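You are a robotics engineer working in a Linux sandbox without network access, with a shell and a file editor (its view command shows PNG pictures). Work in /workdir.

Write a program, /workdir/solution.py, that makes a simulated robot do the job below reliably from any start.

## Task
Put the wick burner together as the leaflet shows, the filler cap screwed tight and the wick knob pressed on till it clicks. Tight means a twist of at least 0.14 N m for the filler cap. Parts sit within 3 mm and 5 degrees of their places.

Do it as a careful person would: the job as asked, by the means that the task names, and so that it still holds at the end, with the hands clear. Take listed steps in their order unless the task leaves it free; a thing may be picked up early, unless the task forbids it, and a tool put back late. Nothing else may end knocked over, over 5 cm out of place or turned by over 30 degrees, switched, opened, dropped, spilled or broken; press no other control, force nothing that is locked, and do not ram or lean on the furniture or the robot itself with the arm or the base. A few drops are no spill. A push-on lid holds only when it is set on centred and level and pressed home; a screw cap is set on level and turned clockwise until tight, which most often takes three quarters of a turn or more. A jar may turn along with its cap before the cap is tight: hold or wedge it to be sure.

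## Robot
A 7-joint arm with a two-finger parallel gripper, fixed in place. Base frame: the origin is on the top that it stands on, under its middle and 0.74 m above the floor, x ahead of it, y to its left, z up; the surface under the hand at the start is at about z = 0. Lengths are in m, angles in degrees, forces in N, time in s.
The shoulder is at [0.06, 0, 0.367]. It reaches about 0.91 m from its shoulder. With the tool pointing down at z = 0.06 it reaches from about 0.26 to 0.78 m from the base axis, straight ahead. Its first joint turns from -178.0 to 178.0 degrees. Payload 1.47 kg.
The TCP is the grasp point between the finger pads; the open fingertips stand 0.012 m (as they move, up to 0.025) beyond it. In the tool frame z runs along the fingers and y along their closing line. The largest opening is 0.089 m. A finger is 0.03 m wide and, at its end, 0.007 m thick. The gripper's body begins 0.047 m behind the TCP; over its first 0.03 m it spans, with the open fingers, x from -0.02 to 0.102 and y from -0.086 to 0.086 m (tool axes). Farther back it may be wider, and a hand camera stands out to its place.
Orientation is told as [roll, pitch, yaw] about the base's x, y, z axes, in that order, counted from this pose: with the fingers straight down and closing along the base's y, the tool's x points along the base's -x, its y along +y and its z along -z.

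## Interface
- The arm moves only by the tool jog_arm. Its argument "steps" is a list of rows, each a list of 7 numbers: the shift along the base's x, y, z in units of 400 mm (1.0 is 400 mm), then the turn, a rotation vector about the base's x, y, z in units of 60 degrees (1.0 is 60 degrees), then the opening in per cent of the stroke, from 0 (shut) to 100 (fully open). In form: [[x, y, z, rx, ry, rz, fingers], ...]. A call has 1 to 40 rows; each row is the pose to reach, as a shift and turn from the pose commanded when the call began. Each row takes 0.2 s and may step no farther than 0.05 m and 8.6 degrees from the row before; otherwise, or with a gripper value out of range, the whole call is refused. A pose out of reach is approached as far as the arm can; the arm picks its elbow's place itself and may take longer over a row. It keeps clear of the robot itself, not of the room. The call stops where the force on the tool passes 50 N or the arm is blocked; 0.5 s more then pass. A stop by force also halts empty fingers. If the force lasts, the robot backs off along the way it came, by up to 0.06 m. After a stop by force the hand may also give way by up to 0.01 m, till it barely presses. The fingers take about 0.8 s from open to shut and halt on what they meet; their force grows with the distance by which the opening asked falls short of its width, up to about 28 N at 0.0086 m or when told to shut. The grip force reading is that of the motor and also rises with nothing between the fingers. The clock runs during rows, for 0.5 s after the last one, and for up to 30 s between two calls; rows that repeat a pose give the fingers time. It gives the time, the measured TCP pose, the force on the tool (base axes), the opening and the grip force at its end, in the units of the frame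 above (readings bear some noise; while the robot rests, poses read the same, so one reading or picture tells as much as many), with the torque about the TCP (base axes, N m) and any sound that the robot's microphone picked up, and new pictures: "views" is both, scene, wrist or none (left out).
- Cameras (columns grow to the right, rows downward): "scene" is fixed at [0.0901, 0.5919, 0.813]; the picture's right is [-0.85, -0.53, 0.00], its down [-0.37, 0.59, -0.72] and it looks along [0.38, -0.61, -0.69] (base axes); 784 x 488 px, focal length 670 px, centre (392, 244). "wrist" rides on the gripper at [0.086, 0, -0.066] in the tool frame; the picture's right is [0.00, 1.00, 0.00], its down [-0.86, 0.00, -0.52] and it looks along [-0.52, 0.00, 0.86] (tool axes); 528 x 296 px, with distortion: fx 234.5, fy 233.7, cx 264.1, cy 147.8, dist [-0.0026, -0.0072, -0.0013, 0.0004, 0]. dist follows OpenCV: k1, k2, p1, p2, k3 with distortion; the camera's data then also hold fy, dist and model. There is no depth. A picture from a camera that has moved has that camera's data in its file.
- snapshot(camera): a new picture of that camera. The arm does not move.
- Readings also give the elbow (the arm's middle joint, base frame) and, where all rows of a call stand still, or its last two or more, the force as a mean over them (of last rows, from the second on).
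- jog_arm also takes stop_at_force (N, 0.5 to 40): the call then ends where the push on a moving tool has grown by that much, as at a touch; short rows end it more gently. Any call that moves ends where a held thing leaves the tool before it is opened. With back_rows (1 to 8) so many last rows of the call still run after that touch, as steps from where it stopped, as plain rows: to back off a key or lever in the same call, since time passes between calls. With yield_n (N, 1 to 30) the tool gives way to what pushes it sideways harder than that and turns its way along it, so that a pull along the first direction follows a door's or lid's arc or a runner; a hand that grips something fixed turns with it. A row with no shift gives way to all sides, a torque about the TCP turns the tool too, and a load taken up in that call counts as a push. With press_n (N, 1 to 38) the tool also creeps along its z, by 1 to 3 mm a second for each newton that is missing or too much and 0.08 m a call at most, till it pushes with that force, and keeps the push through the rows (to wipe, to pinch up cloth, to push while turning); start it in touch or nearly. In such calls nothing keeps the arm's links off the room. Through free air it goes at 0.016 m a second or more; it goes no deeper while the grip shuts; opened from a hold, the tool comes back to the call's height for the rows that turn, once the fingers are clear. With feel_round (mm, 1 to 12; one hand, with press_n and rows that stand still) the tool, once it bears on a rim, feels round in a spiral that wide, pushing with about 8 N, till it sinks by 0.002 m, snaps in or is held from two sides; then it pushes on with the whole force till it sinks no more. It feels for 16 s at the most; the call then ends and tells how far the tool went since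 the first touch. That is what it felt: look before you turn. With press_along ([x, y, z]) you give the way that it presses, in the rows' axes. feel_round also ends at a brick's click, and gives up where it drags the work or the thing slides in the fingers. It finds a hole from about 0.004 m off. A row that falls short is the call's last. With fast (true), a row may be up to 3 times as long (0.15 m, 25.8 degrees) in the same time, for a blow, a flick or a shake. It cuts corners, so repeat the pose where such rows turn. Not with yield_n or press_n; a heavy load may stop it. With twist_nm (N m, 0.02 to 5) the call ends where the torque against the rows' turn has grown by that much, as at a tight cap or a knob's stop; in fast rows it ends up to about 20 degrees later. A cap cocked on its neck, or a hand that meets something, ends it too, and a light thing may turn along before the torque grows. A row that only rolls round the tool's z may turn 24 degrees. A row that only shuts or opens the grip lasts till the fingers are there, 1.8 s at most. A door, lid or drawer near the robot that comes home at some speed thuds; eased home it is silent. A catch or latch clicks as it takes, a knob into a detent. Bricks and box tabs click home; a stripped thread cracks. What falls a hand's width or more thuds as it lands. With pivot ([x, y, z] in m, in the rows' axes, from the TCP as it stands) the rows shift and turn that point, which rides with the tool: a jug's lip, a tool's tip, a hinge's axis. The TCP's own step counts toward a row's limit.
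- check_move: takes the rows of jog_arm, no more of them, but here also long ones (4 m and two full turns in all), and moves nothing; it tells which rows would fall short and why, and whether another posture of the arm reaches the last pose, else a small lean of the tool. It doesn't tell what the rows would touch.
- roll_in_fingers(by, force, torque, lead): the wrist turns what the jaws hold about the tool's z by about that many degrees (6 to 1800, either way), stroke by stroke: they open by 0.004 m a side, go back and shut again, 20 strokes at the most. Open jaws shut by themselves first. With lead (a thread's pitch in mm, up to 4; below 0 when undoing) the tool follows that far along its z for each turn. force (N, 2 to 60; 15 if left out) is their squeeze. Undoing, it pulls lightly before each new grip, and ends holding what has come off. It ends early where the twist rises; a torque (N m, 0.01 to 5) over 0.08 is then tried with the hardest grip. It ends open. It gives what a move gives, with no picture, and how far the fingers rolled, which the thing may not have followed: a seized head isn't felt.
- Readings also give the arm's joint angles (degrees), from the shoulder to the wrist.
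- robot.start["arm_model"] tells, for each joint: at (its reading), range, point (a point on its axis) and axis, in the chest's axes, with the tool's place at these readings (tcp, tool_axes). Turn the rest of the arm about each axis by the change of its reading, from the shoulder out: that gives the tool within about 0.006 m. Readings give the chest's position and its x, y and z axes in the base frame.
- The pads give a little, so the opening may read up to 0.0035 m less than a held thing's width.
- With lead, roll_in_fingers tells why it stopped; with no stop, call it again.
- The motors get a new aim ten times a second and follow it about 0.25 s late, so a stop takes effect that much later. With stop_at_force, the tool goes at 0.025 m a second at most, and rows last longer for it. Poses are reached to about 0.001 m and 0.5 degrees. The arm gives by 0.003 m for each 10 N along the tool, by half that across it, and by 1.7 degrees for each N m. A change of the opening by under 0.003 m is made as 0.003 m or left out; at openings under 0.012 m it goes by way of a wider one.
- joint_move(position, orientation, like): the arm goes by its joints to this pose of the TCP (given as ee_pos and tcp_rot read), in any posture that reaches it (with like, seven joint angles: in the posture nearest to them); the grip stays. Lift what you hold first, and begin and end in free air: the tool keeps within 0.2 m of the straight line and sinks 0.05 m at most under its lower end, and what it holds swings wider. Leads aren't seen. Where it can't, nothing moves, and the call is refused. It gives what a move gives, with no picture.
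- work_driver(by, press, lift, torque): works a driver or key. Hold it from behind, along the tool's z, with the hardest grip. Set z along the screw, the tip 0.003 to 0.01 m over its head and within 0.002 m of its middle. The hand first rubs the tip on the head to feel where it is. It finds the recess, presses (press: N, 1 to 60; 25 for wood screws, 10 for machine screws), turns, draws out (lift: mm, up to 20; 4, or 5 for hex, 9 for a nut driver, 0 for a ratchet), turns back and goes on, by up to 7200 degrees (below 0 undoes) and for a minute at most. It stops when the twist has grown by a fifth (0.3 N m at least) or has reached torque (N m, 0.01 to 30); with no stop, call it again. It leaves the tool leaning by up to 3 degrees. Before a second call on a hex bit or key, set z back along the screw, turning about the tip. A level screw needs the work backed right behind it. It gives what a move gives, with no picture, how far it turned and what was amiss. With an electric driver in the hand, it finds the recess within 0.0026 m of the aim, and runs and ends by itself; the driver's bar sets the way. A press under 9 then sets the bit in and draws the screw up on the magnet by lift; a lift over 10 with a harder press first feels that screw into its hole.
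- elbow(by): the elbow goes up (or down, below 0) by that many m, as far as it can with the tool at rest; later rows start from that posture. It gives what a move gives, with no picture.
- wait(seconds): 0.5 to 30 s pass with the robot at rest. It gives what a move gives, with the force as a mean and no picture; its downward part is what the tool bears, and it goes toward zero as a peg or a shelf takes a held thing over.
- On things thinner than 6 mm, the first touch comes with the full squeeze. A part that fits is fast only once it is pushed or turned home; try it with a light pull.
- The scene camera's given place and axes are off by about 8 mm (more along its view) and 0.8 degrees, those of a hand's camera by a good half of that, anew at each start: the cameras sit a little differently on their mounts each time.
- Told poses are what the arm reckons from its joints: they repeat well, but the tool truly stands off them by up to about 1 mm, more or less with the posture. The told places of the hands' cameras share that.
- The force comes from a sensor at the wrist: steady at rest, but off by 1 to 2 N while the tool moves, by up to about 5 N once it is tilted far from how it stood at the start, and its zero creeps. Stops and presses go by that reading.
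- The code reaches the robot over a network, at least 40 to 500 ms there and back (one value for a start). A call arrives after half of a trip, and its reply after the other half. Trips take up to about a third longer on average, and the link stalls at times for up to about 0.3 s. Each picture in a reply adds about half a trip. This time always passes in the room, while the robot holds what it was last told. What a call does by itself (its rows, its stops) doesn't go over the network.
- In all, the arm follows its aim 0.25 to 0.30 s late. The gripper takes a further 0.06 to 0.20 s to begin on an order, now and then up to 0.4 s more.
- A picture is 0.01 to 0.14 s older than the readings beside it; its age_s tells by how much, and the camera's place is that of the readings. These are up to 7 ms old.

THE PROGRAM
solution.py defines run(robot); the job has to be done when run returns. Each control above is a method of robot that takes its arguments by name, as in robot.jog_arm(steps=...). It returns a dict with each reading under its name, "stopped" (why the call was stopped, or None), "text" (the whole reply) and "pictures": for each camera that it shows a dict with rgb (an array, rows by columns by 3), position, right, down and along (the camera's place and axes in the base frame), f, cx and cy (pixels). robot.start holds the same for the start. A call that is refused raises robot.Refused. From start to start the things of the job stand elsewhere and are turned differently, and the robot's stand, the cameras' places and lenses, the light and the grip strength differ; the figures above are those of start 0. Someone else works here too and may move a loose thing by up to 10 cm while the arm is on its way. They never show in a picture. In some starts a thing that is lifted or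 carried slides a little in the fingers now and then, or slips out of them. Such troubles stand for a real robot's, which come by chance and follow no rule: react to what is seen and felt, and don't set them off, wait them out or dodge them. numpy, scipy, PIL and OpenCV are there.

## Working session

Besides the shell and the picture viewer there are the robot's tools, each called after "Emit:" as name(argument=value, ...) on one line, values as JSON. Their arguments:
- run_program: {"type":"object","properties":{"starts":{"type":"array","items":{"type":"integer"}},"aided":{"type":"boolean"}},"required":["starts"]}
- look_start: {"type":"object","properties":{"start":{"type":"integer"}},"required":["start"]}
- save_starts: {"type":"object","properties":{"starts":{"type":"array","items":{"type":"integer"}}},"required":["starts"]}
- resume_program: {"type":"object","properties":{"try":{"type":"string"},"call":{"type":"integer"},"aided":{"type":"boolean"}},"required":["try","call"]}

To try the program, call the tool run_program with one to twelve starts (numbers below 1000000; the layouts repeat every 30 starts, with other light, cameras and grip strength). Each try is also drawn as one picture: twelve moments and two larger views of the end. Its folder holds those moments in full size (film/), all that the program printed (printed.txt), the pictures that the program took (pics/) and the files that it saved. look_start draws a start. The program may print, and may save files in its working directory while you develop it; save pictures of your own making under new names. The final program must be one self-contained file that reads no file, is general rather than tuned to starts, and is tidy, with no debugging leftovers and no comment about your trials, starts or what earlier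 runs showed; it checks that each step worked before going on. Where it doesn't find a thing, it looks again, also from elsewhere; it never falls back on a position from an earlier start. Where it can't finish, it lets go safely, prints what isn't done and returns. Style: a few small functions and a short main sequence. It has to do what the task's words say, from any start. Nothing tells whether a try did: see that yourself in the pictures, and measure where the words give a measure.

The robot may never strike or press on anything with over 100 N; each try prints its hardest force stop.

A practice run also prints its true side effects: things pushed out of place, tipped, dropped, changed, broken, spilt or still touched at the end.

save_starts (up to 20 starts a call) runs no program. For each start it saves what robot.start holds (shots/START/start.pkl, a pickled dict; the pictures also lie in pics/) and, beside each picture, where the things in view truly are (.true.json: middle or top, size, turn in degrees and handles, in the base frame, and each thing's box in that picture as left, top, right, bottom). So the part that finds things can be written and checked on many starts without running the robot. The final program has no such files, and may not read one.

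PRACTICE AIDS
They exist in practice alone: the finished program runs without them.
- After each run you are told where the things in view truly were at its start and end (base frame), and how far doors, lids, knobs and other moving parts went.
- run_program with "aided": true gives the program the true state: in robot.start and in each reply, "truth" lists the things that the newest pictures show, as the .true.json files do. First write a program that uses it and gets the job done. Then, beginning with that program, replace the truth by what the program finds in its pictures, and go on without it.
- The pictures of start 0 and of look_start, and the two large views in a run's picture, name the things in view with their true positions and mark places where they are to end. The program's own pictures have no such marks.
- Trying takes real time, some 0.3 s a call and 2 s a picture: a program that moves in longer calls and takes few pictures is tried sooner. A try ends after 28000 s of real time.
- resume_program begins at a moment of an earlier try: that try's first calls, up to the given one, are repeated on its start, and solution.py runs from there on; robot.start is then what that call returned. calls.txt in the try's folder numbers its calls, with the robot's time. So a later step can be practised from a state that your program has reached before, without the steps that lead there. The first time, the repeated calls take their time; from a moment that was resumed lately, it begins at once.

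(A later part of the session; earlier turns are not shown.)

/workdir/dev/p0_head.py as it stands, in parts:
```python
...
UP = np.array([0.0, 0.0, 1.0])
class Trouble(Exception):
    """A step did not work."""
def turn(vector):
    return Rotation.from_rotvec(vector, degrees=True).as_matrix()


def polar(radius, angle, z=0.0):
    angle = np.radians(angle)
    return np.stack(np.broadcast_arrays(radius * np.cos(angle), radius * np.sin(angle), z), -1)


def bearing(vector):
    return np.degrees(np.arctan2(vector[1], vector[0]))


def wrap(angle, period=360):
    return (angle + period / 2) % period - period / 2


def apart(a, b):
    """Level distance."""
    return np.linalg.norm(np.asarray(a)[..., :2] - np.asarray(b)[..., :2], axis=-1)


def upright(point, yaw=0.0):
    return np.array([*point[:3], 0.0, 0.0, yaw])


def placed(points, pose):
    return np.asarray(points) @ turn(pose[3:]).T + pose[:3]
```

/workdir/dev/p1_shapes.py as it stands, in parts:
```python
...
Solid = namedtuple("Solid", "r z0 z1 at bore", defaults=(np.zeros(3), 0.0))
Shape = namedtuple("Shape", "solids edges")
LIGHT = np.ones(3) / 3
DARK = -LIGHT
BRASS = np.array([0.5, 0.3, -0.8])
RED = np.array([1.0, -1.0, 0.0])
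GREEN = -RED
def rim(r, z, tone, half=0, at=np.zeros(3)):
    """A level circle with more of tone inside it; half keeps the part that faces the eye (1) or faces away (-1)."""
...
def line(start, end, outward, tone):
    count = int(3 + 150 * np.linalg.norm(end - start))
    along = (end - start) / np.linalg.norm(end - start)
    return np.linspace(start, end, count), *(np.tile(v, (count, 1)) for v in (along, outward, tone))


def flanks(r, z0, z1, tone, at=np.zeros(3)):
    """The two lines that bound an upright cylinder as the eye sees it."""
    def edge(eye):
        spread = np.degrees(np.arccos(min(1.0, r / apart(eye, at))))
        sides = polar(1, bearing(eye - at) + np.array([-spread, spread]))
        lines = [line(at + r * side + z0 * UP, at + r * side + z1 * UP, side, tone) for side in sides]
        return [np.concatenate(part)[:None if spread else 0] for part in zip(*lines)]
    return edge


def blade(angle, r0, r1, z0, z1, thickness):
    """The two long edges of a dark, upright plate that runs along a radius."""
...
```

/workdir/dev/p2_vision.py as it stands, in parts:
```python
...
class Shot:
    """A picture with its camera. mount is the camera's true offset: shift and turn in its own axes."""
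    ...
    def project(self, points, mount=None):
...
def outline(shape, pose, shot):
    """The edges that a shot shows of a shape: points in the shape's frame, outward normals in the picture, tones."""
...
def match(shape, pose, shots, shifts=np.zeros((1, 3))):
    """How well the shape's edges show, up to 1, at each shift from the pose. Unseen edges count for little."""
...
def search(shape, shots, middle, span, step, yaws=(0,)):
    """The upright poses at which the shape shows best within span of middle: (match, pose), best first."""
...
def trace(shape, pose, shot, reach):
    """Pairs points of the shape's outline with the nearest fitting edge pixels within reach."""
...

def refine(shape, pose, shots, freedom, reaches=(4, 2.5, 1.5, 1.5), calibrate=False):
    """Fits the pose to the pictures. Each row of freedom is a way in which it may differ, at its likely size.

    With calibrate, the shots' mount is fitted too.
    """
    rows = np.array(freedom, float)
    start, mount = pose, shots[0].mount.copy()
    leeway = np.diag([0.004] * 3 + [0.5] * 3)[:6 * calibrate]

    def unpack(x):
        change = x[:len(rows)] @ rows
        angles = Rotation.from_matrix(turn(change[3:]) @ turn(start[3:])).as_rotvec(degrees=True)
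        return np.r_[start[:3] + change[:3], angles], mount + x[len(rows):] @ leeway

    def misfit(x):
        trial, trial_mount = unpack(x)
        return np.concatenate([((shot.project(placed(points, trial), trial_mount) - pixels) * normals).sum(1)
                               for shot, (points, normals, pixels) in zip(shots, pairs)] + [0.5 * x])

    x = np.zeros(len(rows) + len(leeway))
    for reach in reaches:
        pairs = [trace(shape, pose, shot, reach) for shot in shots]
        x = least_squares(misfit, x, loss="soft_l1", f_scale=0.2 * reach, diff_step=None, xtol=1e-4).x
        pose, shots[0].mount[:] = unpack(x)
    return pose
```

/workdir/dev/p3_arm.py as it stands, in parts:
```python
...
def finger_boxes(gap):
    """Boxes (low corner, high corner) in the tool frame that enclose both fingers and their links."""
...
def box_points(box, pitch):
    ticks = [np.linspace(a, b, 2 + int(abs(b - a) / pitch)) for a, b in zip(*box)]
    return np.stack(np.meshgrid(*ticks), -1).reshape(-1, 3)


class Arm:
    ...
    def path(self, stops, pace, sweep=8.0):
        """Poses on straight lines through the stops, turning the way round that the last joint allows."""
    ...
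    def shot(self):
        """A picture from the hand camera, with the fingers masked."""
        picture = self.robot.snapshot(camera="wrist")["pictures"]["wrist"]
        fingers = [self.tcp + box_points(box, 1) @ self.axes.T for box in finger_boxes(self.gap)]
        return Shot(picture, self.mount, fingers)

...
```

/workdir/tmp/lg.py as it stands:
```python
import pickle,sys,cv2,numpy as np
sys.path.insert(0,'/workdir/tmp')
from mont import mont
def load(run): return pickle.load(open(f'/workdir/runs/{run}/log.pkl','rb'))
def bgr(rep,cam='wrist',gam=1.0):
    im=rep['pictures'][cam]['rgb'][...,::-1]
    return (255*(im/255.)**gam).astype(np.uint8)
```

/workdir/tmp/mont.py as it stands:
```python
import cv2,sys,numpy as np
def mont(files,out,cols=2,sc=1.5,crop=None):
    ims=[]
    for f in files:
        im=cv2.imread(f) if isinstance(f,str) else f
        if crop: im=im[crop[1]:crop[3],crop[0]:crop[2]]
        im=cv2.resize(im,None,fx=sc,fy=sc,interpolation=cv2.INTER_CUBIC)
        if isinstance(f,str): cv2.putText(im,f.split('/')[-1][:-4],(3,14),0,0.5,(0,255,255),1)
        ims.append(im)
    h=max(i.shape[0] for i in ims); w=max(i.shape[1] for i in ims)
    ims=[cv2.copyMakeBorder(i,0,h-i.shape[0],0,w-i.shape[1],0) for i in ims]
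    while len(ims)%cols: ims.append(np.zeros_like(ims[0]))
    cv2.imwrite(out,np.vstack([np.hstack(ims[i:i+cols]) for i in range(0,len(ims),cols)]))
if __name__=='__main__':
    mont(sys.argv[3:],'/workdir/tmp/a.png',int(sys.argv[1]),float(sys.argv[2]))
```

View /workdir/start0/pics/000_scene.png

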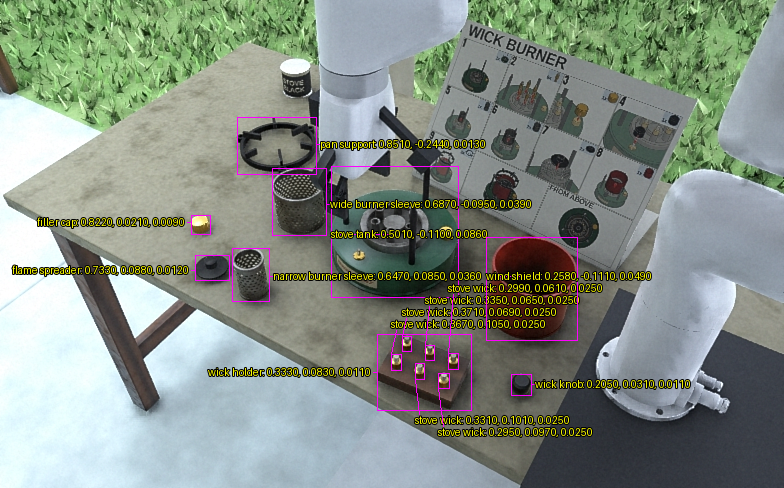

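```bash
cd /workdir; ls runs/002_start1 runs/002_start1/pics | head -50; ls tmp; cat shots/0/pics/*scene*.true.json | head -c 3000; python - <<'E'
import sys; sys.path.insert(0,'tmp')
from lg import *
L=load('006_start0'); print([t for t,r in L])
E
```

```text
runs/002_start1:
pics

runs/002_start1/pics:
000_scene.json
000_scene.png
000_wrist.json
000_wrist.png
a.png
ba1.py
ba2.py
ba3.py
dims.py
fitlib.py
lg.py
mont.py
pl.py
sheet.py
sheet0.png
sheet1.png
sheet2.png
sheet3.png
sheet4.png
t1.py
{"time_s": 0.0, "things": [{"name": "stove tank", "centre": [0.501, -0.11, 0.086], "size": [0.21, 0.21, 0.172], "yaw": 171.0, "tilt": 0, "foot_top_z": [0.0, 0.172], "box": [331, 166, 458, 297]}, {"name": "stove wick", "centre": [0.367, 0.105, 0.025], "size": [0.014, 0.014, 0.042], "yaw": -174.0, "tilt": 0, "foot_top_z": [0.004, 0.046], "box": [391, 354, 401, 370]}, {"name": "stove wick", "centre": [0.331, 0.101, 0.025], "size": [0.014, 0.014, 0.042], "yaw": -174.0, "tilt": 0, "foot_top_z": [0.004, 0.046], "box": [415, 363, 424, 379]}, {"name": "stove wick", "centre": [0.295, 0.097, 0.025], "size": [0.014, 0.014, 0.042], "yaw": -174.0, "tilt": 0, "foot_top_z": [0.004, 0.046], "box": [438, 373, 449, 388]}, {"name": "stove wick", "centre": [0.371, 0.069, 0.025], "size": [0.014, 0.014, 0.042], "yaw": -174.0, "tilt": 0, "foot_top_z": [0.004, 0.046], "box": [402, 336, 411, 351]}, {"name": "stove wick", "centre": [0.335, 0.065, 0.025], "size": [0.014, 0.014, 0.042], "yaw": -174.0, "tilt": 0, "foot_top_z": [0.004, 0.046], "box": [425, 345, 434, 360]}, {"name": "stove wick", "centre": [0.299, 0.061, 0.025], "size": [0.014, 0.014, 0.042], "yaw": -174.0, "tilt": 0, "foot_top_z": [0.004, 0.046], "box": [448, 353, 458, 369]}, {"name": "narrow burner sleeve", "centre": [0.647, 0.085, 0.036], "size":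 [0.049, 0.049, 0.072], "yaw": -175.0, "tilt": 0, "foot_top_z": [0.0, 0.072], "box": [232, 248, 269, 301]}, {"name": "flame spreader", "centre": [0.733, 0.088, 0.012], "size": [0.054, 0.054, 0.024], "yaw": -157.0, "tilt": 0, "foot_top_z": [0.0, 0.024], "box": [195, 255, 229, 280]}, {"name": "wide burner sleeve", "centre": [0.687, -0.095, 0.039], "size": [0.09, 0.09, 0.078], "yaw": -179.0, "tilt": 0, "foot_top_z": [0.0, 0.078], "box": [272, 168, 326, 235]}, {"name": "wind shield", "centre": [0.258, -0.111, 0.049], "size": [0.125, 0.125, 0.098], "yaw": 175.0, "tilt": 0, "foot_top_z": [0.0, 0.098], "box": [486, 237, 577, 340]}, {"name": "pan support", "centre": [0.851, -0.244, 0.013], "size": [0.159, 0.165, 0.026], "yaw": 164.0, "tilt": 0, "foot_top_z": [0.0, 0.026], "box": [237, 117, 316, 174]}, {"name": "filler cap", "centre": [0.822, 0.021, 0.009], "size": [0.031, 0.03, 0.018], "yaw": -162.0, "tilt": 0, "foot_top_z": [0.0, 0.018], "box": [191, 215, 210, 234]}, {"name": "wick knob", "centre": [0.205, 0.031, 0.011], "size": [0.026, 0.026, 0.021], "yaw": -149.0, "tilt": 0, "foot_top_z": [0.0, 0.021], "box": [511, 374, 531, 395]}, {"name": "wick holder", "centre": [0.333, 0.083, 0.011], "size": [0.112, 0.076, 0.022], "yaw": -174.0, "tilt": 0, "foot_top_z": [0.0, 0.022], "box": [377, 334, 471, 410]}]}['tank', 'tank', 'tank', 'tank', 'tank', 'tank', 'tank', 'spindle', 'spindle', 'knob', 'knob', 'wick grip', 'wick held', 'spreader grip', 'spreader held']
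```

```bash
cd /workdir; python - <<'E'
import sys; sys.path.insert(0,'tmp')
from lg import *
L=load('006_start0')
mont([bgr(r,gam=0.75) for t,r in L if t!='tank'][:8]+[bgr(r,gam=.75) for t,r in L if t=='tank'][:4],'tmp/a.png',3,1.1)
E
ls start0/pics runs/004_start0 runs/004_start0/pics
```

```text
runs/004_start0:
calls.txt
film
film.png
log.pkl
pics
printed.txt
solution.py

runs/004_start0/pics:
000_scene.json
000_scene.png
000_wrist.json
000_wrist.png
001_wrist.json
001_wrist.png
002_wrist.json
002_wrist.png
003_wrist.json
003_wrist.png
004_wrist.json
004_wrist.png
006_wrist.json
006_wrist.png
007_scene.json
007_scene.png
007_wrist.json
007_wrist.png
008_wrist.json
008_wrist.png
009_scene.json
009_scene.png
009_wrist.json
009_wrist.png
019_scene.json
019_scene.png
019_wrist.json
019_wrist.png
020_wrist.json
020_wrist.png

start0/pics:
000_scene.json
000_scene.png
000_wrist.json
000_wrist.png
```

View /workdir/tmp/a.png

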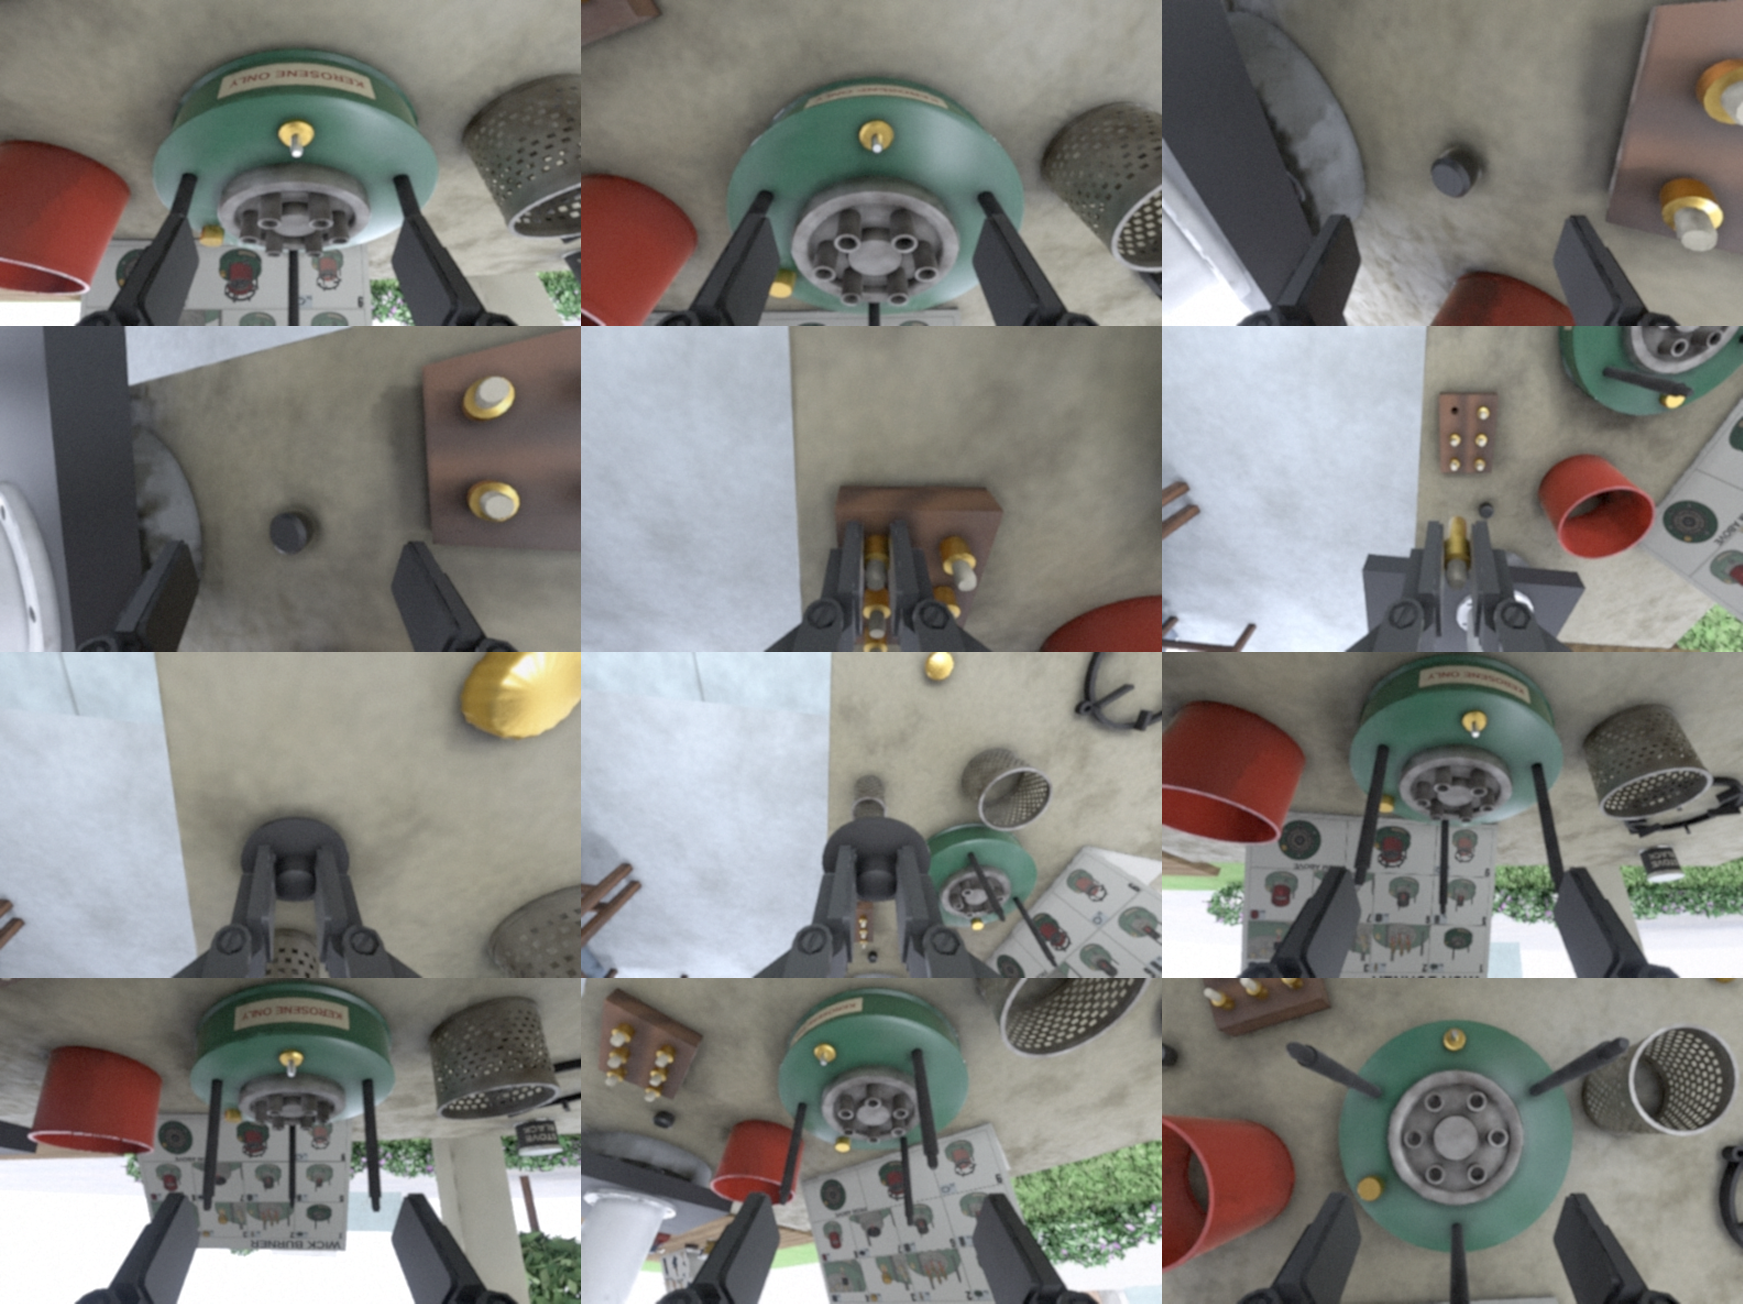

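```bash
cd /workdir; cat > tmp/hand.py <<'E'
exec(open('/workdir/tmp/dims.py').read()); exec(open('/workdir/dev/p3_arm.py').read())
import pickle
def axes_of(r): return Rotation.from_euler("xyz", r["tcp_rot"], degrees=True).as_matrix() @ np.diag([-1, 1, -1])
BODY=[([0.06,-0.024,-0.10],[0.108,0.024,-0.047]),([0.02,-0.012,-0.17],[0.09,0.012,-0.09]),([-0.04,-0.055,-0.17],[0.04,0.055,-0.085]),([-0.055,-0.055,-0.33],[0.055,0.055,-0.17])]
ims=[]
reps=[pickle.load(open(f'/workdir/shots/{i}/start.pkl','rb')) for i in (0,3,5,8,11,14,20,25)]
for r in reps:
    s=Shot(r['pictures']['scene']); sc=3
    im=cv2.resize(bgr(r,'scene',0.7),None,fx=sc,fy=sc,interpolation=cv2.INTER_CUBIC)
    for b in finger_boxes(r['finger_gap'])+[np.array(b) for b in BODY]:
        u=(s.project(np.array(r['ee_pos'])+box_points(b,1)@axes_of(r).T)+.5)*sc
        cv2.polylines(im,[cv2.convexHull(np.int32(u))],True,(0,0,255),1)
    c=s.project(np.array(r['ee_pos'])+[0,0,.09]).astype(int); c=np.clip(c,100,[684,388])
    ims.append(im[(c[1]-100)*sc:(c[1]+100)*sc,(c[0]-100)*sc:(c[0]+100)*sc])
mont(ims,'/workdir/tmp/a.png',4,0.8)
E
python tmp/hand.py
```

```text
(no output)
```

View /workdir/tmp/a.png

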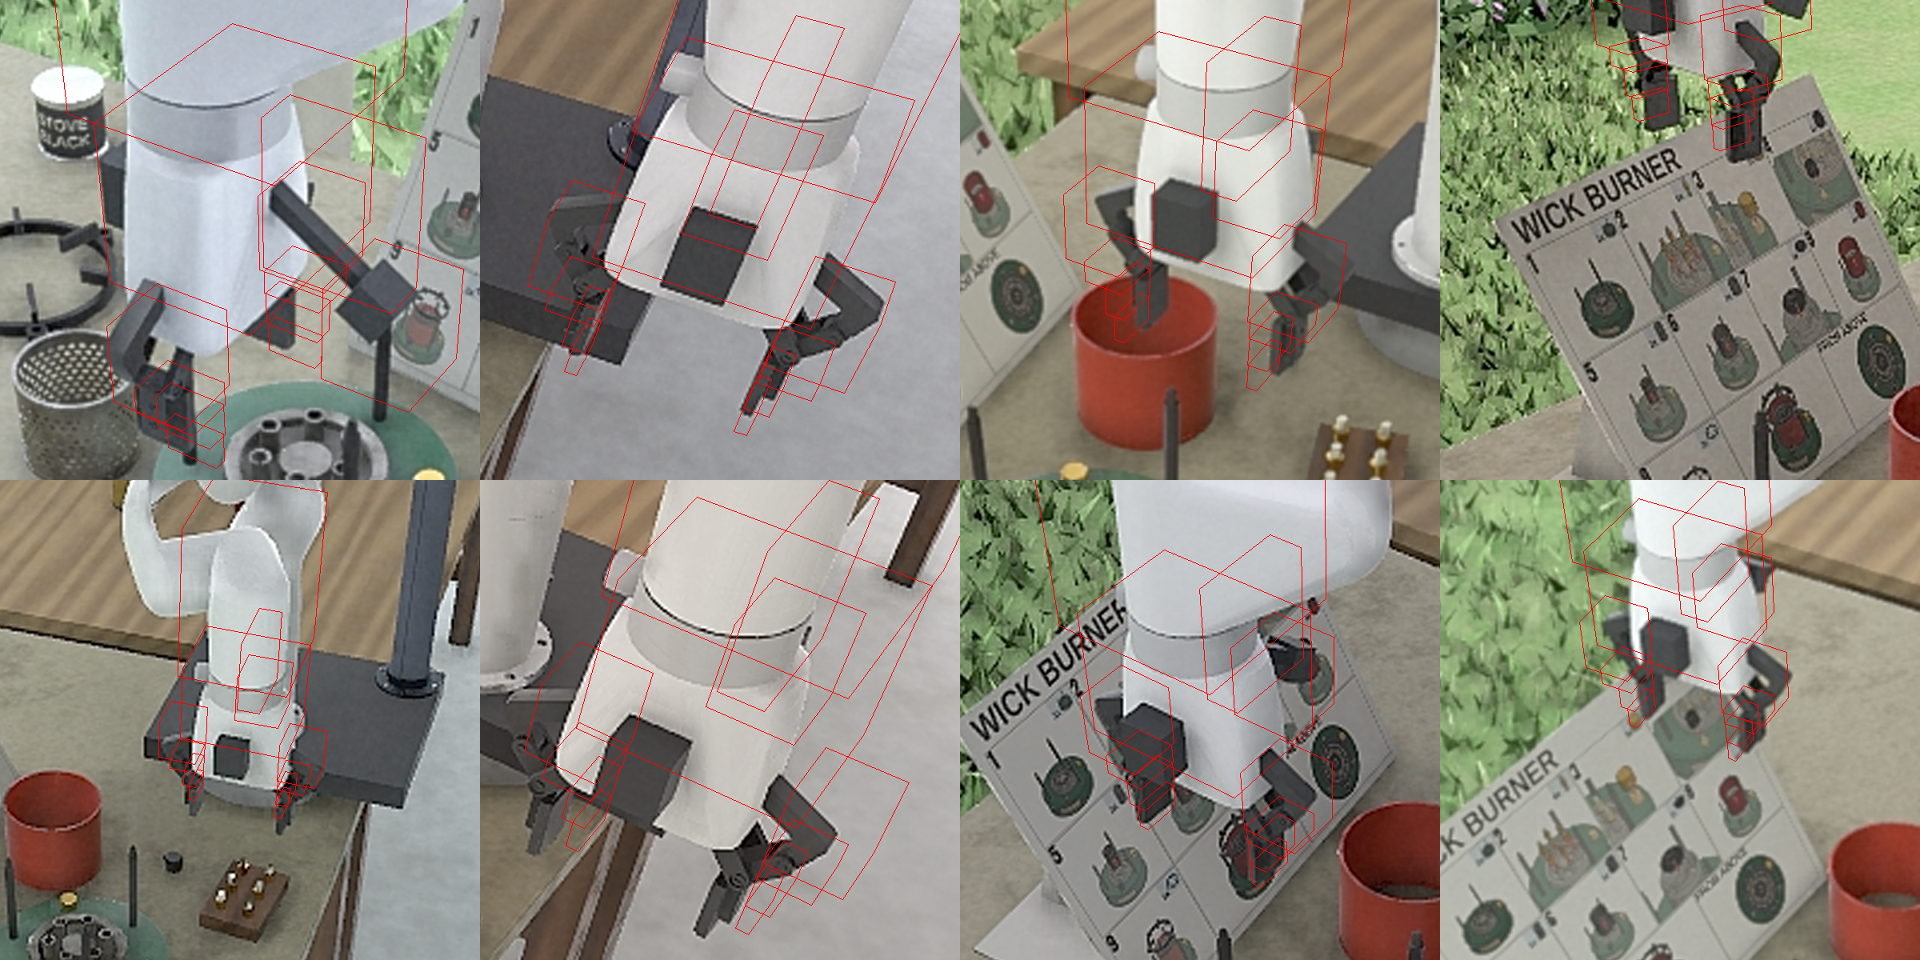

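```bash
cd /workdir; cat > dev/p1b_parts.py <<'E'
def sleeve(r, bore, height):
    return Shape([Solid(r, 0, height, bore=bore)],
                 [rim(r, height, LIGHT), rim(bore, height, DARK), flanks(r, 0.01, height - 0.005, DARK)])


TUBES, POSTS = polar(0.033, np.arange(30, 360, 60)), polar(0.082, np.arange(60, 360, 120))
NECK, SPINDLE = polar(0.086, 120), polar(0.086, 0)
TANK = Shape(
    [Solid(0.1046, 0, 0.0492), Solid(0.056, 0, 0.0655, bore=0.0464), Solid(0.0182, 0, 0.068),
     Solid(0.0097, 0, 0.0643, NECK), Solid(0.003, 0, 0.07, SPINDLE),
     *(Solid(0.008, 0, 0.08, at) for at in TUBES), *(Solid(0.005, 0, 0.172, at) for at in POSTS)],
    [rim(0.1056, 0.0492, GREEN, -1), rim(0.0564, 0.0655, RED, -1), rim(0.0464, 0.0655, DARK, -1),
     rim(0.0182, 0.068, LIGHT), rim(0.0097, 0.0643, BRASS, -1, NECK), rim(0.0091, 0.0562, BRASS, 0, SPINDLE),
     *(rim(r, 0.08, tone, 0, at) for at in TUBES for r, tone in ((0.008, LIGHT), (0.005, DARK))),
     *(flanks(0.0049, 0.06, 0.155, DARK, at) for at in POSTS)])

HOLES = np.array([(x, y, 0.004) for y in (-0.018, 0.018) for x in (-0.036, 0, 0.036)])
CORNERS = np.array([(0.056, 0.038, 0.022), (-0.056, 0.038, 0.022), (-0.056, -0.038, 0.022), (0.056, -0.038, 0.022)])
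HOLDER = Shape([Solid(0.026, 0, 0.021, at) for at in HOLES],
               [side(CORNERS[k - 1], CORNERS[k], RED) for k in range(4)])

WICK = Shape([Solid(0.0068, 0.018, 0.0316), Solid(0.0039, 0.03, 0.042)],
             [rim(0.0068, 0.0316, BRASS, -1), flanks(0.0068, 0.02, 0.0306, BRASS), rim(0.0068, 0.018, BRASS, 1),
              rim(0.0039, 0.0415, LIGHT, -1), flanks(0.0039, 0.034, 0.041, LIGHT)])
CAP = Shape([Solid(0.0146, 0, 0.017)],
            [rim(0.0146, 0.017, BRASS, -1), rim(0.0146, 0.001, BRASS, 1), flanks(0.0146, 0.002, 0.015, BRASS)])
KNOB = Shape([Solid(0.0128, 0, 0.02)],
             [rim(0.0128, 0.016, DARK, -1), rim(0.0128, 0.005, DARK, 1), flanks(0.0128, 0.006, 0.015, DARK)])
SPREADER = Shape([Solid(0.0271, 0.0052, 0.0088), Solid(0.0105, 0.01, 0.024)],
                 [rim(0.0271, 0.0088, DARK, -1), rim(0.0271, 0.0052, DARK, 1)])
SHIELD = Shape([Solid(0.0619, 0, 0.098, bore=0.0586)],
               [rim(0.0619, 0.098, RED, -1), flanks(0.0613, 0.005, 0.093, RED), rim(0.0619, 0, RED, 1)])
SUPPORT = Shape(
    [Solid(0.0762, 0, 0.0112, bore=0.0698), *(Solid(0.0086, 0, 0.012, at) for at in POSTS)],
    [rim(0.0762, 0.0112, DARK, -1), rim(0.0762, 0, DARK, 1), rim(0.0698, 0.0112, LIGHT, 1), rim(0.0698, 0, LIGHT, -1),
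     *(blade(a, 0.041 if a % 120 else 0.054, 0.066, 0.0147, 0.0253, 0.0055) for a in range(0, 360, 60)),
     *(rim(0.0086, 0.012, DARK, -1, at) for at in POSTS)])

# A part is gripped with the fingertips at height tip, across its middle or at its wall, which has that radius.
# It meets its seat with its foot at height entry and goes on down to the seat's.
Part = namedtuple("Part", "shape tip width wall seat entry")
PARTS = {
    **{f"wick {k + 1}": Part(WICK, 0.020, 0.014, 0, at + 0.062 * UP, 0.08) for k, at in enumerate(TUBES)},
    "filler cap": Part(CAP, 0.003, 0.030, 0, NECK + 0.056 * UP, 0.0643),
    "wick knob": Part(KNOB, 0.004, 0.026, 0, SPINDLE + 0.057 * UP, 0.07),
    "narrow sleeve": Part(sleeve(0.0241, 0.0208, 0.072), 0.052, 0.048, 0, 0.058 * UP, 0.094),
    "wide sleeve": Part(sleeve(0.0446, 0.0413, 0.0776), 0.061, 0.006, 0.0416, 0.058 * UP, 0.094),
    "flame spreader": Part(SPREADER, 0.015, 0.021, 0, 0.125 * UP, 0.13),
    "wind shield": Part(SHIELD, 0.081, 0.005, 0.0593, 0.052 * UP, 0.0655),
    "pan support": Part(SUPPORT, 0.002, 0.008, 0.0722, 0.16 * UP, 0.172),
}


E
python - <<'E'
import re
s=open('/workdir/dev/p1_shapes.py').read()
if 'def side(' not in s:
    s=s.replace('''def flanks(''','''def side(start, end, tone):
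    """A level, straight edge with more of tone to its left."""
    outward = np.cross(end - start, UP)
    return lambda eye: line(start, end, outward / np.linalg.norm(outward), tone)


def flanks(''')
    open('/workdir/dev/p1_shapes.py','w').write(s)
E
cat > tmp/cal.py <<'E'
import sys; sys.path.insert(0,'/workdir/tmp')
from lg import *
for f in ('p0_head','p1_shapes','p1b_parts','p2_vision','p3_arm'): exec(open(f'/workdir/dev/{f}.py').read())
def axes_of(r): return Rotation.from_euler("xyz", r["tcp_rot"], degrees=True).as_matrix() @ np.diag([-1, 1, -1])
def mkshot(r,mount): return Shot(r['pictures']['wrist'],mount,[np.array(r['ee_pos'])+box_points(b,1)@axes_of(r).T for b in finger_boxes(r['finger_gap'])])
def tr(r,n): return [x for x in r['truth'] if x['name']==n]
def show(shape,pose,shot,sc=3,half=None,gam=0.7,tr=True):
    im=cv2.resize((255*(shot.data['rgb'][...,::-1]/255.)**gam).astype(np.uint8),None,fx=sc,fy=sc,interpolation=cv2.INTER_CUBIC)
    pts,n,t=outline(shape,pose,shot); u=shot.project(placed(pts,pose))
    im[cv2.resize(shot.free,None,fx=sc,fy=sc,interpolation=cv2.INTER_NEAREST)==0,0]=160
    for q in (u+0.5)*sc-0.5: cv2.circle(im,(int(round(q[0])),int(round(q[1]))),1,(0,0,255),-1)
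    if tr:
        for q in (trace(shape,pose,shot,1.5)[2]+0.5)*sc-0.5: cv2.circle(im,(int(round(q[0])),int(round(q[1]))),1,(0,255,0),-1)
    if half:
        c=np.clip(((u.min(0)+u.max(0))/2).astype(int),half,np.array(shot.free.shape[::-1])-half); im=im[max(0,(c[1]-half)*sc):(c[1]+half)*sc,max(0,(c[0]-half)*sc):(c[0]+half)*sc]
    return im
FLAT=[[.01,0,0,0,0,0],[0,.01,0,0,0,0],[0,0,0,0,0,5]]
FREE=np.diag([.01,.01,.01,2,2,5])
np.set_printoptions(suppress=True,linewidth=200,precision=4)
if __name__=='__main__':
  import time
  for run in ('008_start0','008_start17'):
    L=load(run); rs=[r for t,r in L if t in('tank','first')]
    mount=np.zeros(6); shots=[mkshot(r,mount) for r in rs]; P=[]
    for r,s in zip(rs,shots):
        t=tr(r,'stove tank')[0]; t0=time.time()
        sc,p=search(TANK,[s],np.r_[t['centre'][:2],0],0.03,0.002,[t['yaw']-90])[0]
        p=refine(TANK,p,[s],FREE); P.append(p)
        print(t['centre'],t['yaw']-90,round(sc,2),p,match(TANK,p,[s]),round(time.time()-t0,2))
    pts=np.vstack([TUBES+0.08*UP,POSTS+0.06*UP,POSTS+0.15*UP])
    for use in ([0,1,2,3,4],[1,2,3,4]):
        f=lambda x:np.concatenate([(shots[i].project(placed(pts,upright([x[0],x[1],0],x[2])),x[3:])-shots[i].project(placed(pts,P[i]),np.zeros(6))).ravel() for i in use])
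        o=least_squares(f,np.r_[P[-1][[0,1,5]],np.zeros(6)]); print(o.x,np.abs(o.fun).max())
        mount[:]=o.x[3:]; p=refine(TANK,upright([*o.x[:2],0],o.x[2]),[shots[i] for i in use],FLAT,(1.5,1.5),True); print('   ',p,mount,[match(TANK,p,[s])[0].round(2) for s in shots])
E
python tmp/cal.py
```

```text
[0.501, -0.11, 0.086] 81.0 0.78 [ 0.5012 -0.1111 -0.0023 -0.2487 -0.1003 80.5499] [0.7821] 0.21
[0.52, -0.048, 0.086] 81.0 0.73 [ 0.5185 -0.0471 -0.0018  0.2224  0.3236 81.0848] [0.7591] 0.15
[0.52, -0.048, 0.086] 81.0 0.74 [ 0.5188 -0.0498 -0.002  -0.3505  0.3974 81.2256] [0.7476] 0.16
[0.52, -0.048, 0.086] 81.0 0.8 [ 0.521  -0.049  -0.0022 -0.0555 -0.2887 81.0344] [0.8301] 0.17
[0.52, -0.048, 0.086] 81.0 0.84 [ 0.5219 -0.0464 -0.0021  0.4098 -0.1552 81.0319] [0.8571] 0.17
[  0.5516  -0.076   42.0504   0.0682   0.0378   0.0158   4.5336 -20.602   34.7228] 36.149734388259844
    [ 0.5517 -0.076   0.      0.      0.     41.9128] [  0.0696   0.0396   0.0165   4.7922 -21.0619  34.8466] [np.float64(0.02), np.float64(-0.01), np.float64(-0.02), np.float64(-0.05), np.float64(0.11)]
[ 0.5193 -0.0473 82.0133 -0.0034 -0.0003 -0.002  -0.2977  0.3827 -0.8861] 0.7095591273248942
    [ 0.519  -0.0471  0.      0.      0.     82.2494] [-0.0037 -0.0006 -0.0019 -0.3633  0.4582 -1.0732] [np.float64(0.04), np.float64(0.75), np.float64(0.75), np.float64(0.83), np.float64(0.86)]
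[0.494, -0.041, 0.086] 87.0 0.69 [ 0.4902 -0.0435 -0.0061 -0.5084  0.1353 86.0607] [0.8229] 0.16
[0.494, -0.041, 0.086] 87.0 0.76 [ 0.4937 -0.0353 -0.0039  0.1873  0.7086 86.2648] [0.825] 0.15
[0.494, -0.041, 0.086] 87.0 0.63 [ 0.4897 -0.0408 -0.0059 -0.4047  0.3366 86.016 ] [0.8795] 0.17
[0.494, -0.041, 0.086] 87.0 0.76 [ 0.4917 -0.0458 -0.0049 -0.3284 -0.3849 86.052 ] [0.878] 0.17
[0.494, -0.041, 0.086] 87.0 0.73 [ 0.4974 -0.0432 -0.0061  0.235  -0.4175 86.1218] [0.8926] 0.2
[ 0.494  -0.041  86.4085 -0.0017 -0.0036 -0.0068 -0.3977 -0.131  -0.4108] 0.5864868027908301
    [ 0.494  -0.041   0.      0.      0.     86.4775] [-0.0017 -0.0034 -0.0068 -0.364  -0.1239 -0.4764] [np.float64(0.82), np.float64(0.82), np.float64(0.88), np.float64(0.87), np.float64(0.89)]
[ 0.494  -0.041  86.3139 -0.0015 -0.0037 -0.0068 -0.4219 -0.1775 -0.3194] 0.5529011922009772
    [ 0.494  -0.041   0.      0.      0.     86.4053] [-0.0016 -0.0036 -0.0068 -0.4084 -0.149  -0.4041] [np.float64(0.82), np.float64(0.82), np.float64(0.88), np.float64(0.87), np.float64(0.89)]
```

```bash
cd /workdir; python - <<'E'
s=open('dev/p2_vision.py').read()
i=s.index('def refine(')
s=s[:i]+'''def refine(shape, pose, shots, freedom, reaches=(4, 2.5, 1.5, 1.5)):
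    """Fits the pose to the pictures. Each row of freedom is a way in which it may differ, at its likely size."""
    def changed(x):
        change = x @ freedom
        return np.r_[pose[:3] + change[:3], angles(turn(change[3:]) @ turn(pose[3:]))]

    def misfit(x):
        return np.concatenate([((shot.project(placed(points, changed(x))) - pixels) * normals).sum(1)
                               for shot, (points, normals, pixels) in zip(shots, pairs)] + [0.5 * x])

    x = np.zeros(len(freedom))
    for reach in reaches:
        pairs = [trace(shape, changed(x), shot, reach) for shot in shots]
        x = least_squares(misfit, x, loss="soft_l1", f_scale=0.2 * reach, xtol=1e-4).x
    return changed(x)


'''
open('dev/p2_vision.py','w').write(s)
s=open('dev/p0_head.py').read()
s=s.replace('''def polar(''','''def angles(matrix):
    return Rotation.from_matrix(matrix).as_rotvec(degrees=True)


def polar(''')
open('dev/p0_head.py','w').write(s)
E
cat > dev/p3_arm.py <<'E'
# ---------------------------------------------------------------- the arm

STROKE = 0.089
HIGH = 0.30
SHOULDER = np.array([0.06, 0.0, 0.367])
LENS, GAZE = np.array([0.086, 0.0, -0.066]), np.array([-0.515, 0.0, 0.857])
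# Boxes (low corner, high corner) in the tool frame round the camera, its bracket, the palm, its plug and the wrist.
BODY = [([0.066, -0.018, -0.092], [0.107, 0.018, -0.044]), ([0.030, -0.010, -0.135], [0.080, 0.010, -0.070]),
        ([-0.030, -0.058, -0.170], [0.030, 0.058, -0.062]), ([-0.062, -0.020, -0.170], [0.042, 0.020, -0.080]),
        ([-0.055, -0.055, -0.330], [0.055, 0.055, -0.170])]


def attitude(heading, lean=0.0):
    """The tool's axes, as columns."""
    return turn(heading * UP) @ np.diag([1.0, -1.0, -1.0]) @ turn([0, lean, 0])


def heading_of(axes):
    return bearing(axes[:, 1]) + 90


def outward_of(tcp, axes):
    """The bearing of the wrist from the shoulder. With the heading along it, the last joint is in mid range."""
    return bearing(tcp - 0.27 * axes[:, 2] - SHOULDER)


def fingertip(gap):
    """How far the fingers reach beyond the TCP."""
    return np.sqrt(0.055 ** 2 - (gap / 2 - 0.009) ** 2) - 0.030


def finger_boxes(gap):
    """Boxes round both fingers and their links."""
    tip, y = fingertip(gap), gap / 2
    one = [([-0.015, y, tip - 0.018], [0.015, y + 0.007, tip]),
           ([-0.016, y, tip - 0.038], [0.016, y + 0.013, tip - 0.018]),
           ([-0.017, y, tip - 0.052], [0.017, y + 0.028, tip - 0.038]),
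           ([-0.020, y, -0.085], [0.020, y + 0.040, tip - 0.052])]
    return [np.array(box) * [1, way, 1] for box in one for way in (1, -1)]


def box_points(box, pitch):
    """Points on a box's faces."""
    ticks = [np.linspace(a, b, 2 + int(abs(b - a) / pitch)) for a, b in zip(*box)]
    points = np.stack(np.meshgrid(*ticks), -1).reshape(-1, 3)
    return points[(points[:, None] == box).any((1, 2))]


class Arm:
    def __init__(self, robot):
        self.robot, self.reply, self.opening = robot, robot.start, STROKE
        self.mount = np.zeros(6)

    @property
    def tcp(self):
        return np.array(self.reply["ee_pos"])

    @property
    def axes(self):
        return Rotation.from_euler("xyz", self.reply["tcp_rot"], degrees=True).as_matrix() @ np.diag([-1, 1, -1])

    @property
    def gap(self):
        return self.reply["finger_gap"]

    def path(self, stops, pace, sweep=8.0):
        """Poses on straight lines through the stops, turning the way round that the last joint allows."""
        tcp, axes, poses = self.tcp, self.axes, []
        outward, joint = outward_of(tcp, axes), self.reply["joint angles"][6]
        heading = outward - joint + wrap(heading_of(axes) - outward + joint)
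        for end, end_axes in stops:
            outward = outward_of(end, end_axes)
            spin = outward + wrap(heading_of(end_axes) - outward) - heading
            spin = wrap(spin) if abs(wrap(spin)) < 5 else spin
            tilt = angles((turn(spin * UP) @ axes).T @ end_axes)
            count = int(max(np.linalg.norm(end - tcp) / pace, (abs(spin) + np.linalg.norm(tilt)) / sweep)) + 1
            poses += [(tcp + s * (end - tcp), turn(s * spin * UP) @ axes @ turn(s * tilt))
                      for s in np.arange(1, count + 1) / count]
            tcp, axes, heading = end, end_axes, heading + spin
        return poses

    def rows(self, poses):
        opening = float(np.clip(100 * self.opening / STROKE, 0, 100))
        return [[*((tcp - self.tcp) / 0.4).tolist(), *(angles(axes @ self.axes.T) / 60).tolist(), opening]
                for tcp, axes in poses]

    def reaches(self, stops):
        return "every row is in reach" in self.robot.check_move(steps=self.rows(self.path(stops, 0.2, 45)))["text"]

    def follow(self, stops, pace=0.035, rest=0, **options):
        """Moves through the stops. Tells whether it got there without being stopped."""
        poses = self.path(stops, pace)
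        poses += poses[-1:] * rest
        while poses:
            count = 40 if pace < 0.01 else 18
            self.reply = self.robot.jog_arm(steps=self.rows(poses[:count]), **options)
            if self.reply["stopped"] or "out of reach" in self.reply["text"]:
                return False
            poses = poses[count:]
        return True

    def move(self, tcp, axes=None, **options):
        return self.follow([(tcp, self.axes if axes is None else axes)], **options)

    def stay(self, rows, **options):
        self.reply = self.robot.jog_arm(steps=self.rows([(self.tcp, self.axes)] * rows), **options)

    def route(self, tcp, axes):
        """Stops that lead to a pose over the top of everything."""
        def raised(point, axes):
            return point + max(HIGH - point[2], 0) * (UP - axes[:, 2] * [1, 1, 0]), axes
        return [raised(self.tcp, self.axes), raised(tcp, axes), (tcp, axes)]

    def travel(self, tcp, axes):
        return self.follow(self.route(tcp, axes), rest=1)

    def home(self, outward):
        """Rises and takes up an easy posture, with the elbow on top."""
        rise, _ = self.route(self.tcp, self.axes)[0]
        self.move(rise + max(0.36 - rise[2], 0) * UP)
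        tcp, axes = SHOULDER * [1, 1, 0] + polar(0.42, outward, 0.36), attitude(outward)
        orientation = Rotation.from_matrix(axes @ np.diag([-1, 1, -1])).as_euler("xyz", degrees=True)
        try:
            self.reply = self.robot.joint_move(position=tcp.tolist(), orientation=orientation.tolist(),
                                               like=[float(outward), 0, 0, 115, 0, 65, 0])
        except self.robot.Refused as error:
            print("   home refused", error) #DBG
            self.move(tcp, axes)

    def set_opening(self, opening):
        self.opening = opening
        self.stay(3)

    def shot(self):
        """A picture from the hand camera, with the fingers masked."""
        picture = self.robot.snapshot(camera="wrist")["pictures"]["wrist"]
        fingers = [self.tcp + box_points(box, 1) @ self.axes.T for box in finger_boxes(self.gap)]
        return Shot(picture, self.mount, fingers)

    def view(self, point, heading, lean, distance):
        """Looks at a point from a distance."""
        axes = attitude(heading, lean)
        self.travel(point - axes @ (LENS + distance * GAZE), axes)
        return self.shot()


E
cat > dev/p4_job.py <<'E'
# ---------------------------------------------------------------- finding

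LEVEL = np.diag([0.01, 0.01, 0, 0, 0, 5])[[0, 1, 5]]
LOOSE = np.diag([0.01, 0.01, 0.01, 2, 2, 5])
SHAPES = {"tank": TANK, "wick holder": HOLDER, **{name: part.shape for name, part in PARTS.items()}}


def spot(shape, shots, near, span, yaws=(0,)):
    """The match and the upright pose of a shape near a place."""
    _, pose = search(shape, shots, near, span, 0.002, yaws)[0]
    pose = refine(shape, pose, shots, LEVEL)
    return match(shape, pose, shots)[0], pose


def calibrate(arm, tank):
    """Finds how the hand camera sits on its mount from views round the tank. Returns the tank's pose."""
    marks = np.vstack([TUBES + 0.08 * UP, POSTS + 0.06 * UP, POSTS + 0.15 * UP])
    outward, views = bearing(tank[:3] - SHOULDER), []
    for heading, lean in ((-100, -5), (-35, 35), (0, 0), (40, 30), (110, 5)):
        shot = arm.view(tank[:3] + 0.075 * UP, outward + heading, lean, 0.25)
        _, seen = spot(TANK, [shot], tank, 0.11, [tank[5]])
        if apart(seen, tank) > 0.02:
            views = []
        tank = seen
        views.append((shot, shot.project(placed(marks, refine(TANK, tank, [shot], LOOSE)))))

    def misfit(x):
        points = placed(marks, upright([x[0], x[1], 0], x[2]))
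        return np.concatenate([(shot.project(points, x[3:]) - pixels).ravel() for shot, pixels in views]
                              + [x[3:6] / 0.003, x[6:] / 0.2])

    fit = least_squares(misfit, np.r_[tank[[0, 1, 5]], arm.mount])
    arm.mount[:] = fit.x[3:]
    print("calibrated", len(views), fit.x, np.abs(fit.fun[:-6]).max()) #DBG
    return upright([*fit.x[:2], 0], fit.x[2])


# ---------------------------------------------------------------- choosing how to hold

def obstacles(poses, but):
    return [s._replace(at=placed(s.at, pose), z1=s.z1 + pose[2])
            for name, pose in poses.items() if name != but for s in SHAPES[name].solids]


def clearance(points, solids):
    """The least distance from the points to the solids, taken as reaching down to the table."""
    least = 0.02
    for s in solids:
        low = points[points[:, 2] < s.z1 + least]
        radius, above = apart(low, s.at), low[:, 2] - s.z1
        beside = np.maximum(radius - s.r, s.bore - radius) if s.bore else radius - s.r
        least = np.min(np.maximum(beside, above), initial=least)
    return least


def choose(arm, options, gap, solids, hover):
    """The hand pose with the least lean and the most room among those that the arm reaches."""
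    hand = np.vstack([box_points(box, 0.006) for box in finger_boxes(gap)] + [box_points(box, 0.01) for box in BODY])
    ranked = []
    for tcp, axes in options:
        twist = abs(wrap(heading_of(axes) - outward_of(tcp, axes)))
        if twist < 155 and 0.2 < np.linalg.norm(tcp - 0.27 * axes[:, 2] - SHOULDER) < 0.725:
            points = tcp + hand @ axes.T
            room = clearance(points, [s for s in solids if apart(s.at, tcp) < s.r + 0.3])
            if room > 0 and points[:, 2].min() > 0:
                ranked.append((np.degrees(np.arccos(min(1, -axes[2, 2]))) + 0.03 * twist + 0.05 / (room + 0.001), tcp, axes, room))
    for n, (cost, tcp, axes, room) in enumerate(sorted(ranked, key=lambda entry: entry[0])):
        if arm.reaches(arm.route(tcp + hover * UP, axes) + [(tcp - 0.003 * UP, axes)]):
            print("   chose #%d of %d heading %.0f (outward %.0f) lean %.0f room %.1f" % (n, len(ranked), heading_of(axes), outward_of(tcp, axes), np.degrees(np.arcsin(axes[2, 0])), room * 1e3)) #DBG
            return tcp, axes
    raise Trouble("the hand cannot get there")


def grips(part, pose):
    """The hand poses that would grip a part."""
    for heading in range(0, 360, 10):
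        for lean in (0, 8, -8, 16, 24, 32, 40, 48, 56, 64):
            axes = attitude(heading, lean)
            pad = pose[:3] + (part.tip + 0.015 * abs(axes[2, 0])) * UP
            for way in (1, -1) if part.wall else (0,):
                yield pad + way * part.wall * axes[:, 1] - fingertip(part.width) * axes[:, 2] * (axes[:, 2] * UP).sum() * -1 - 0 * UP, axes


E
echo
```

```text
(no output)
```

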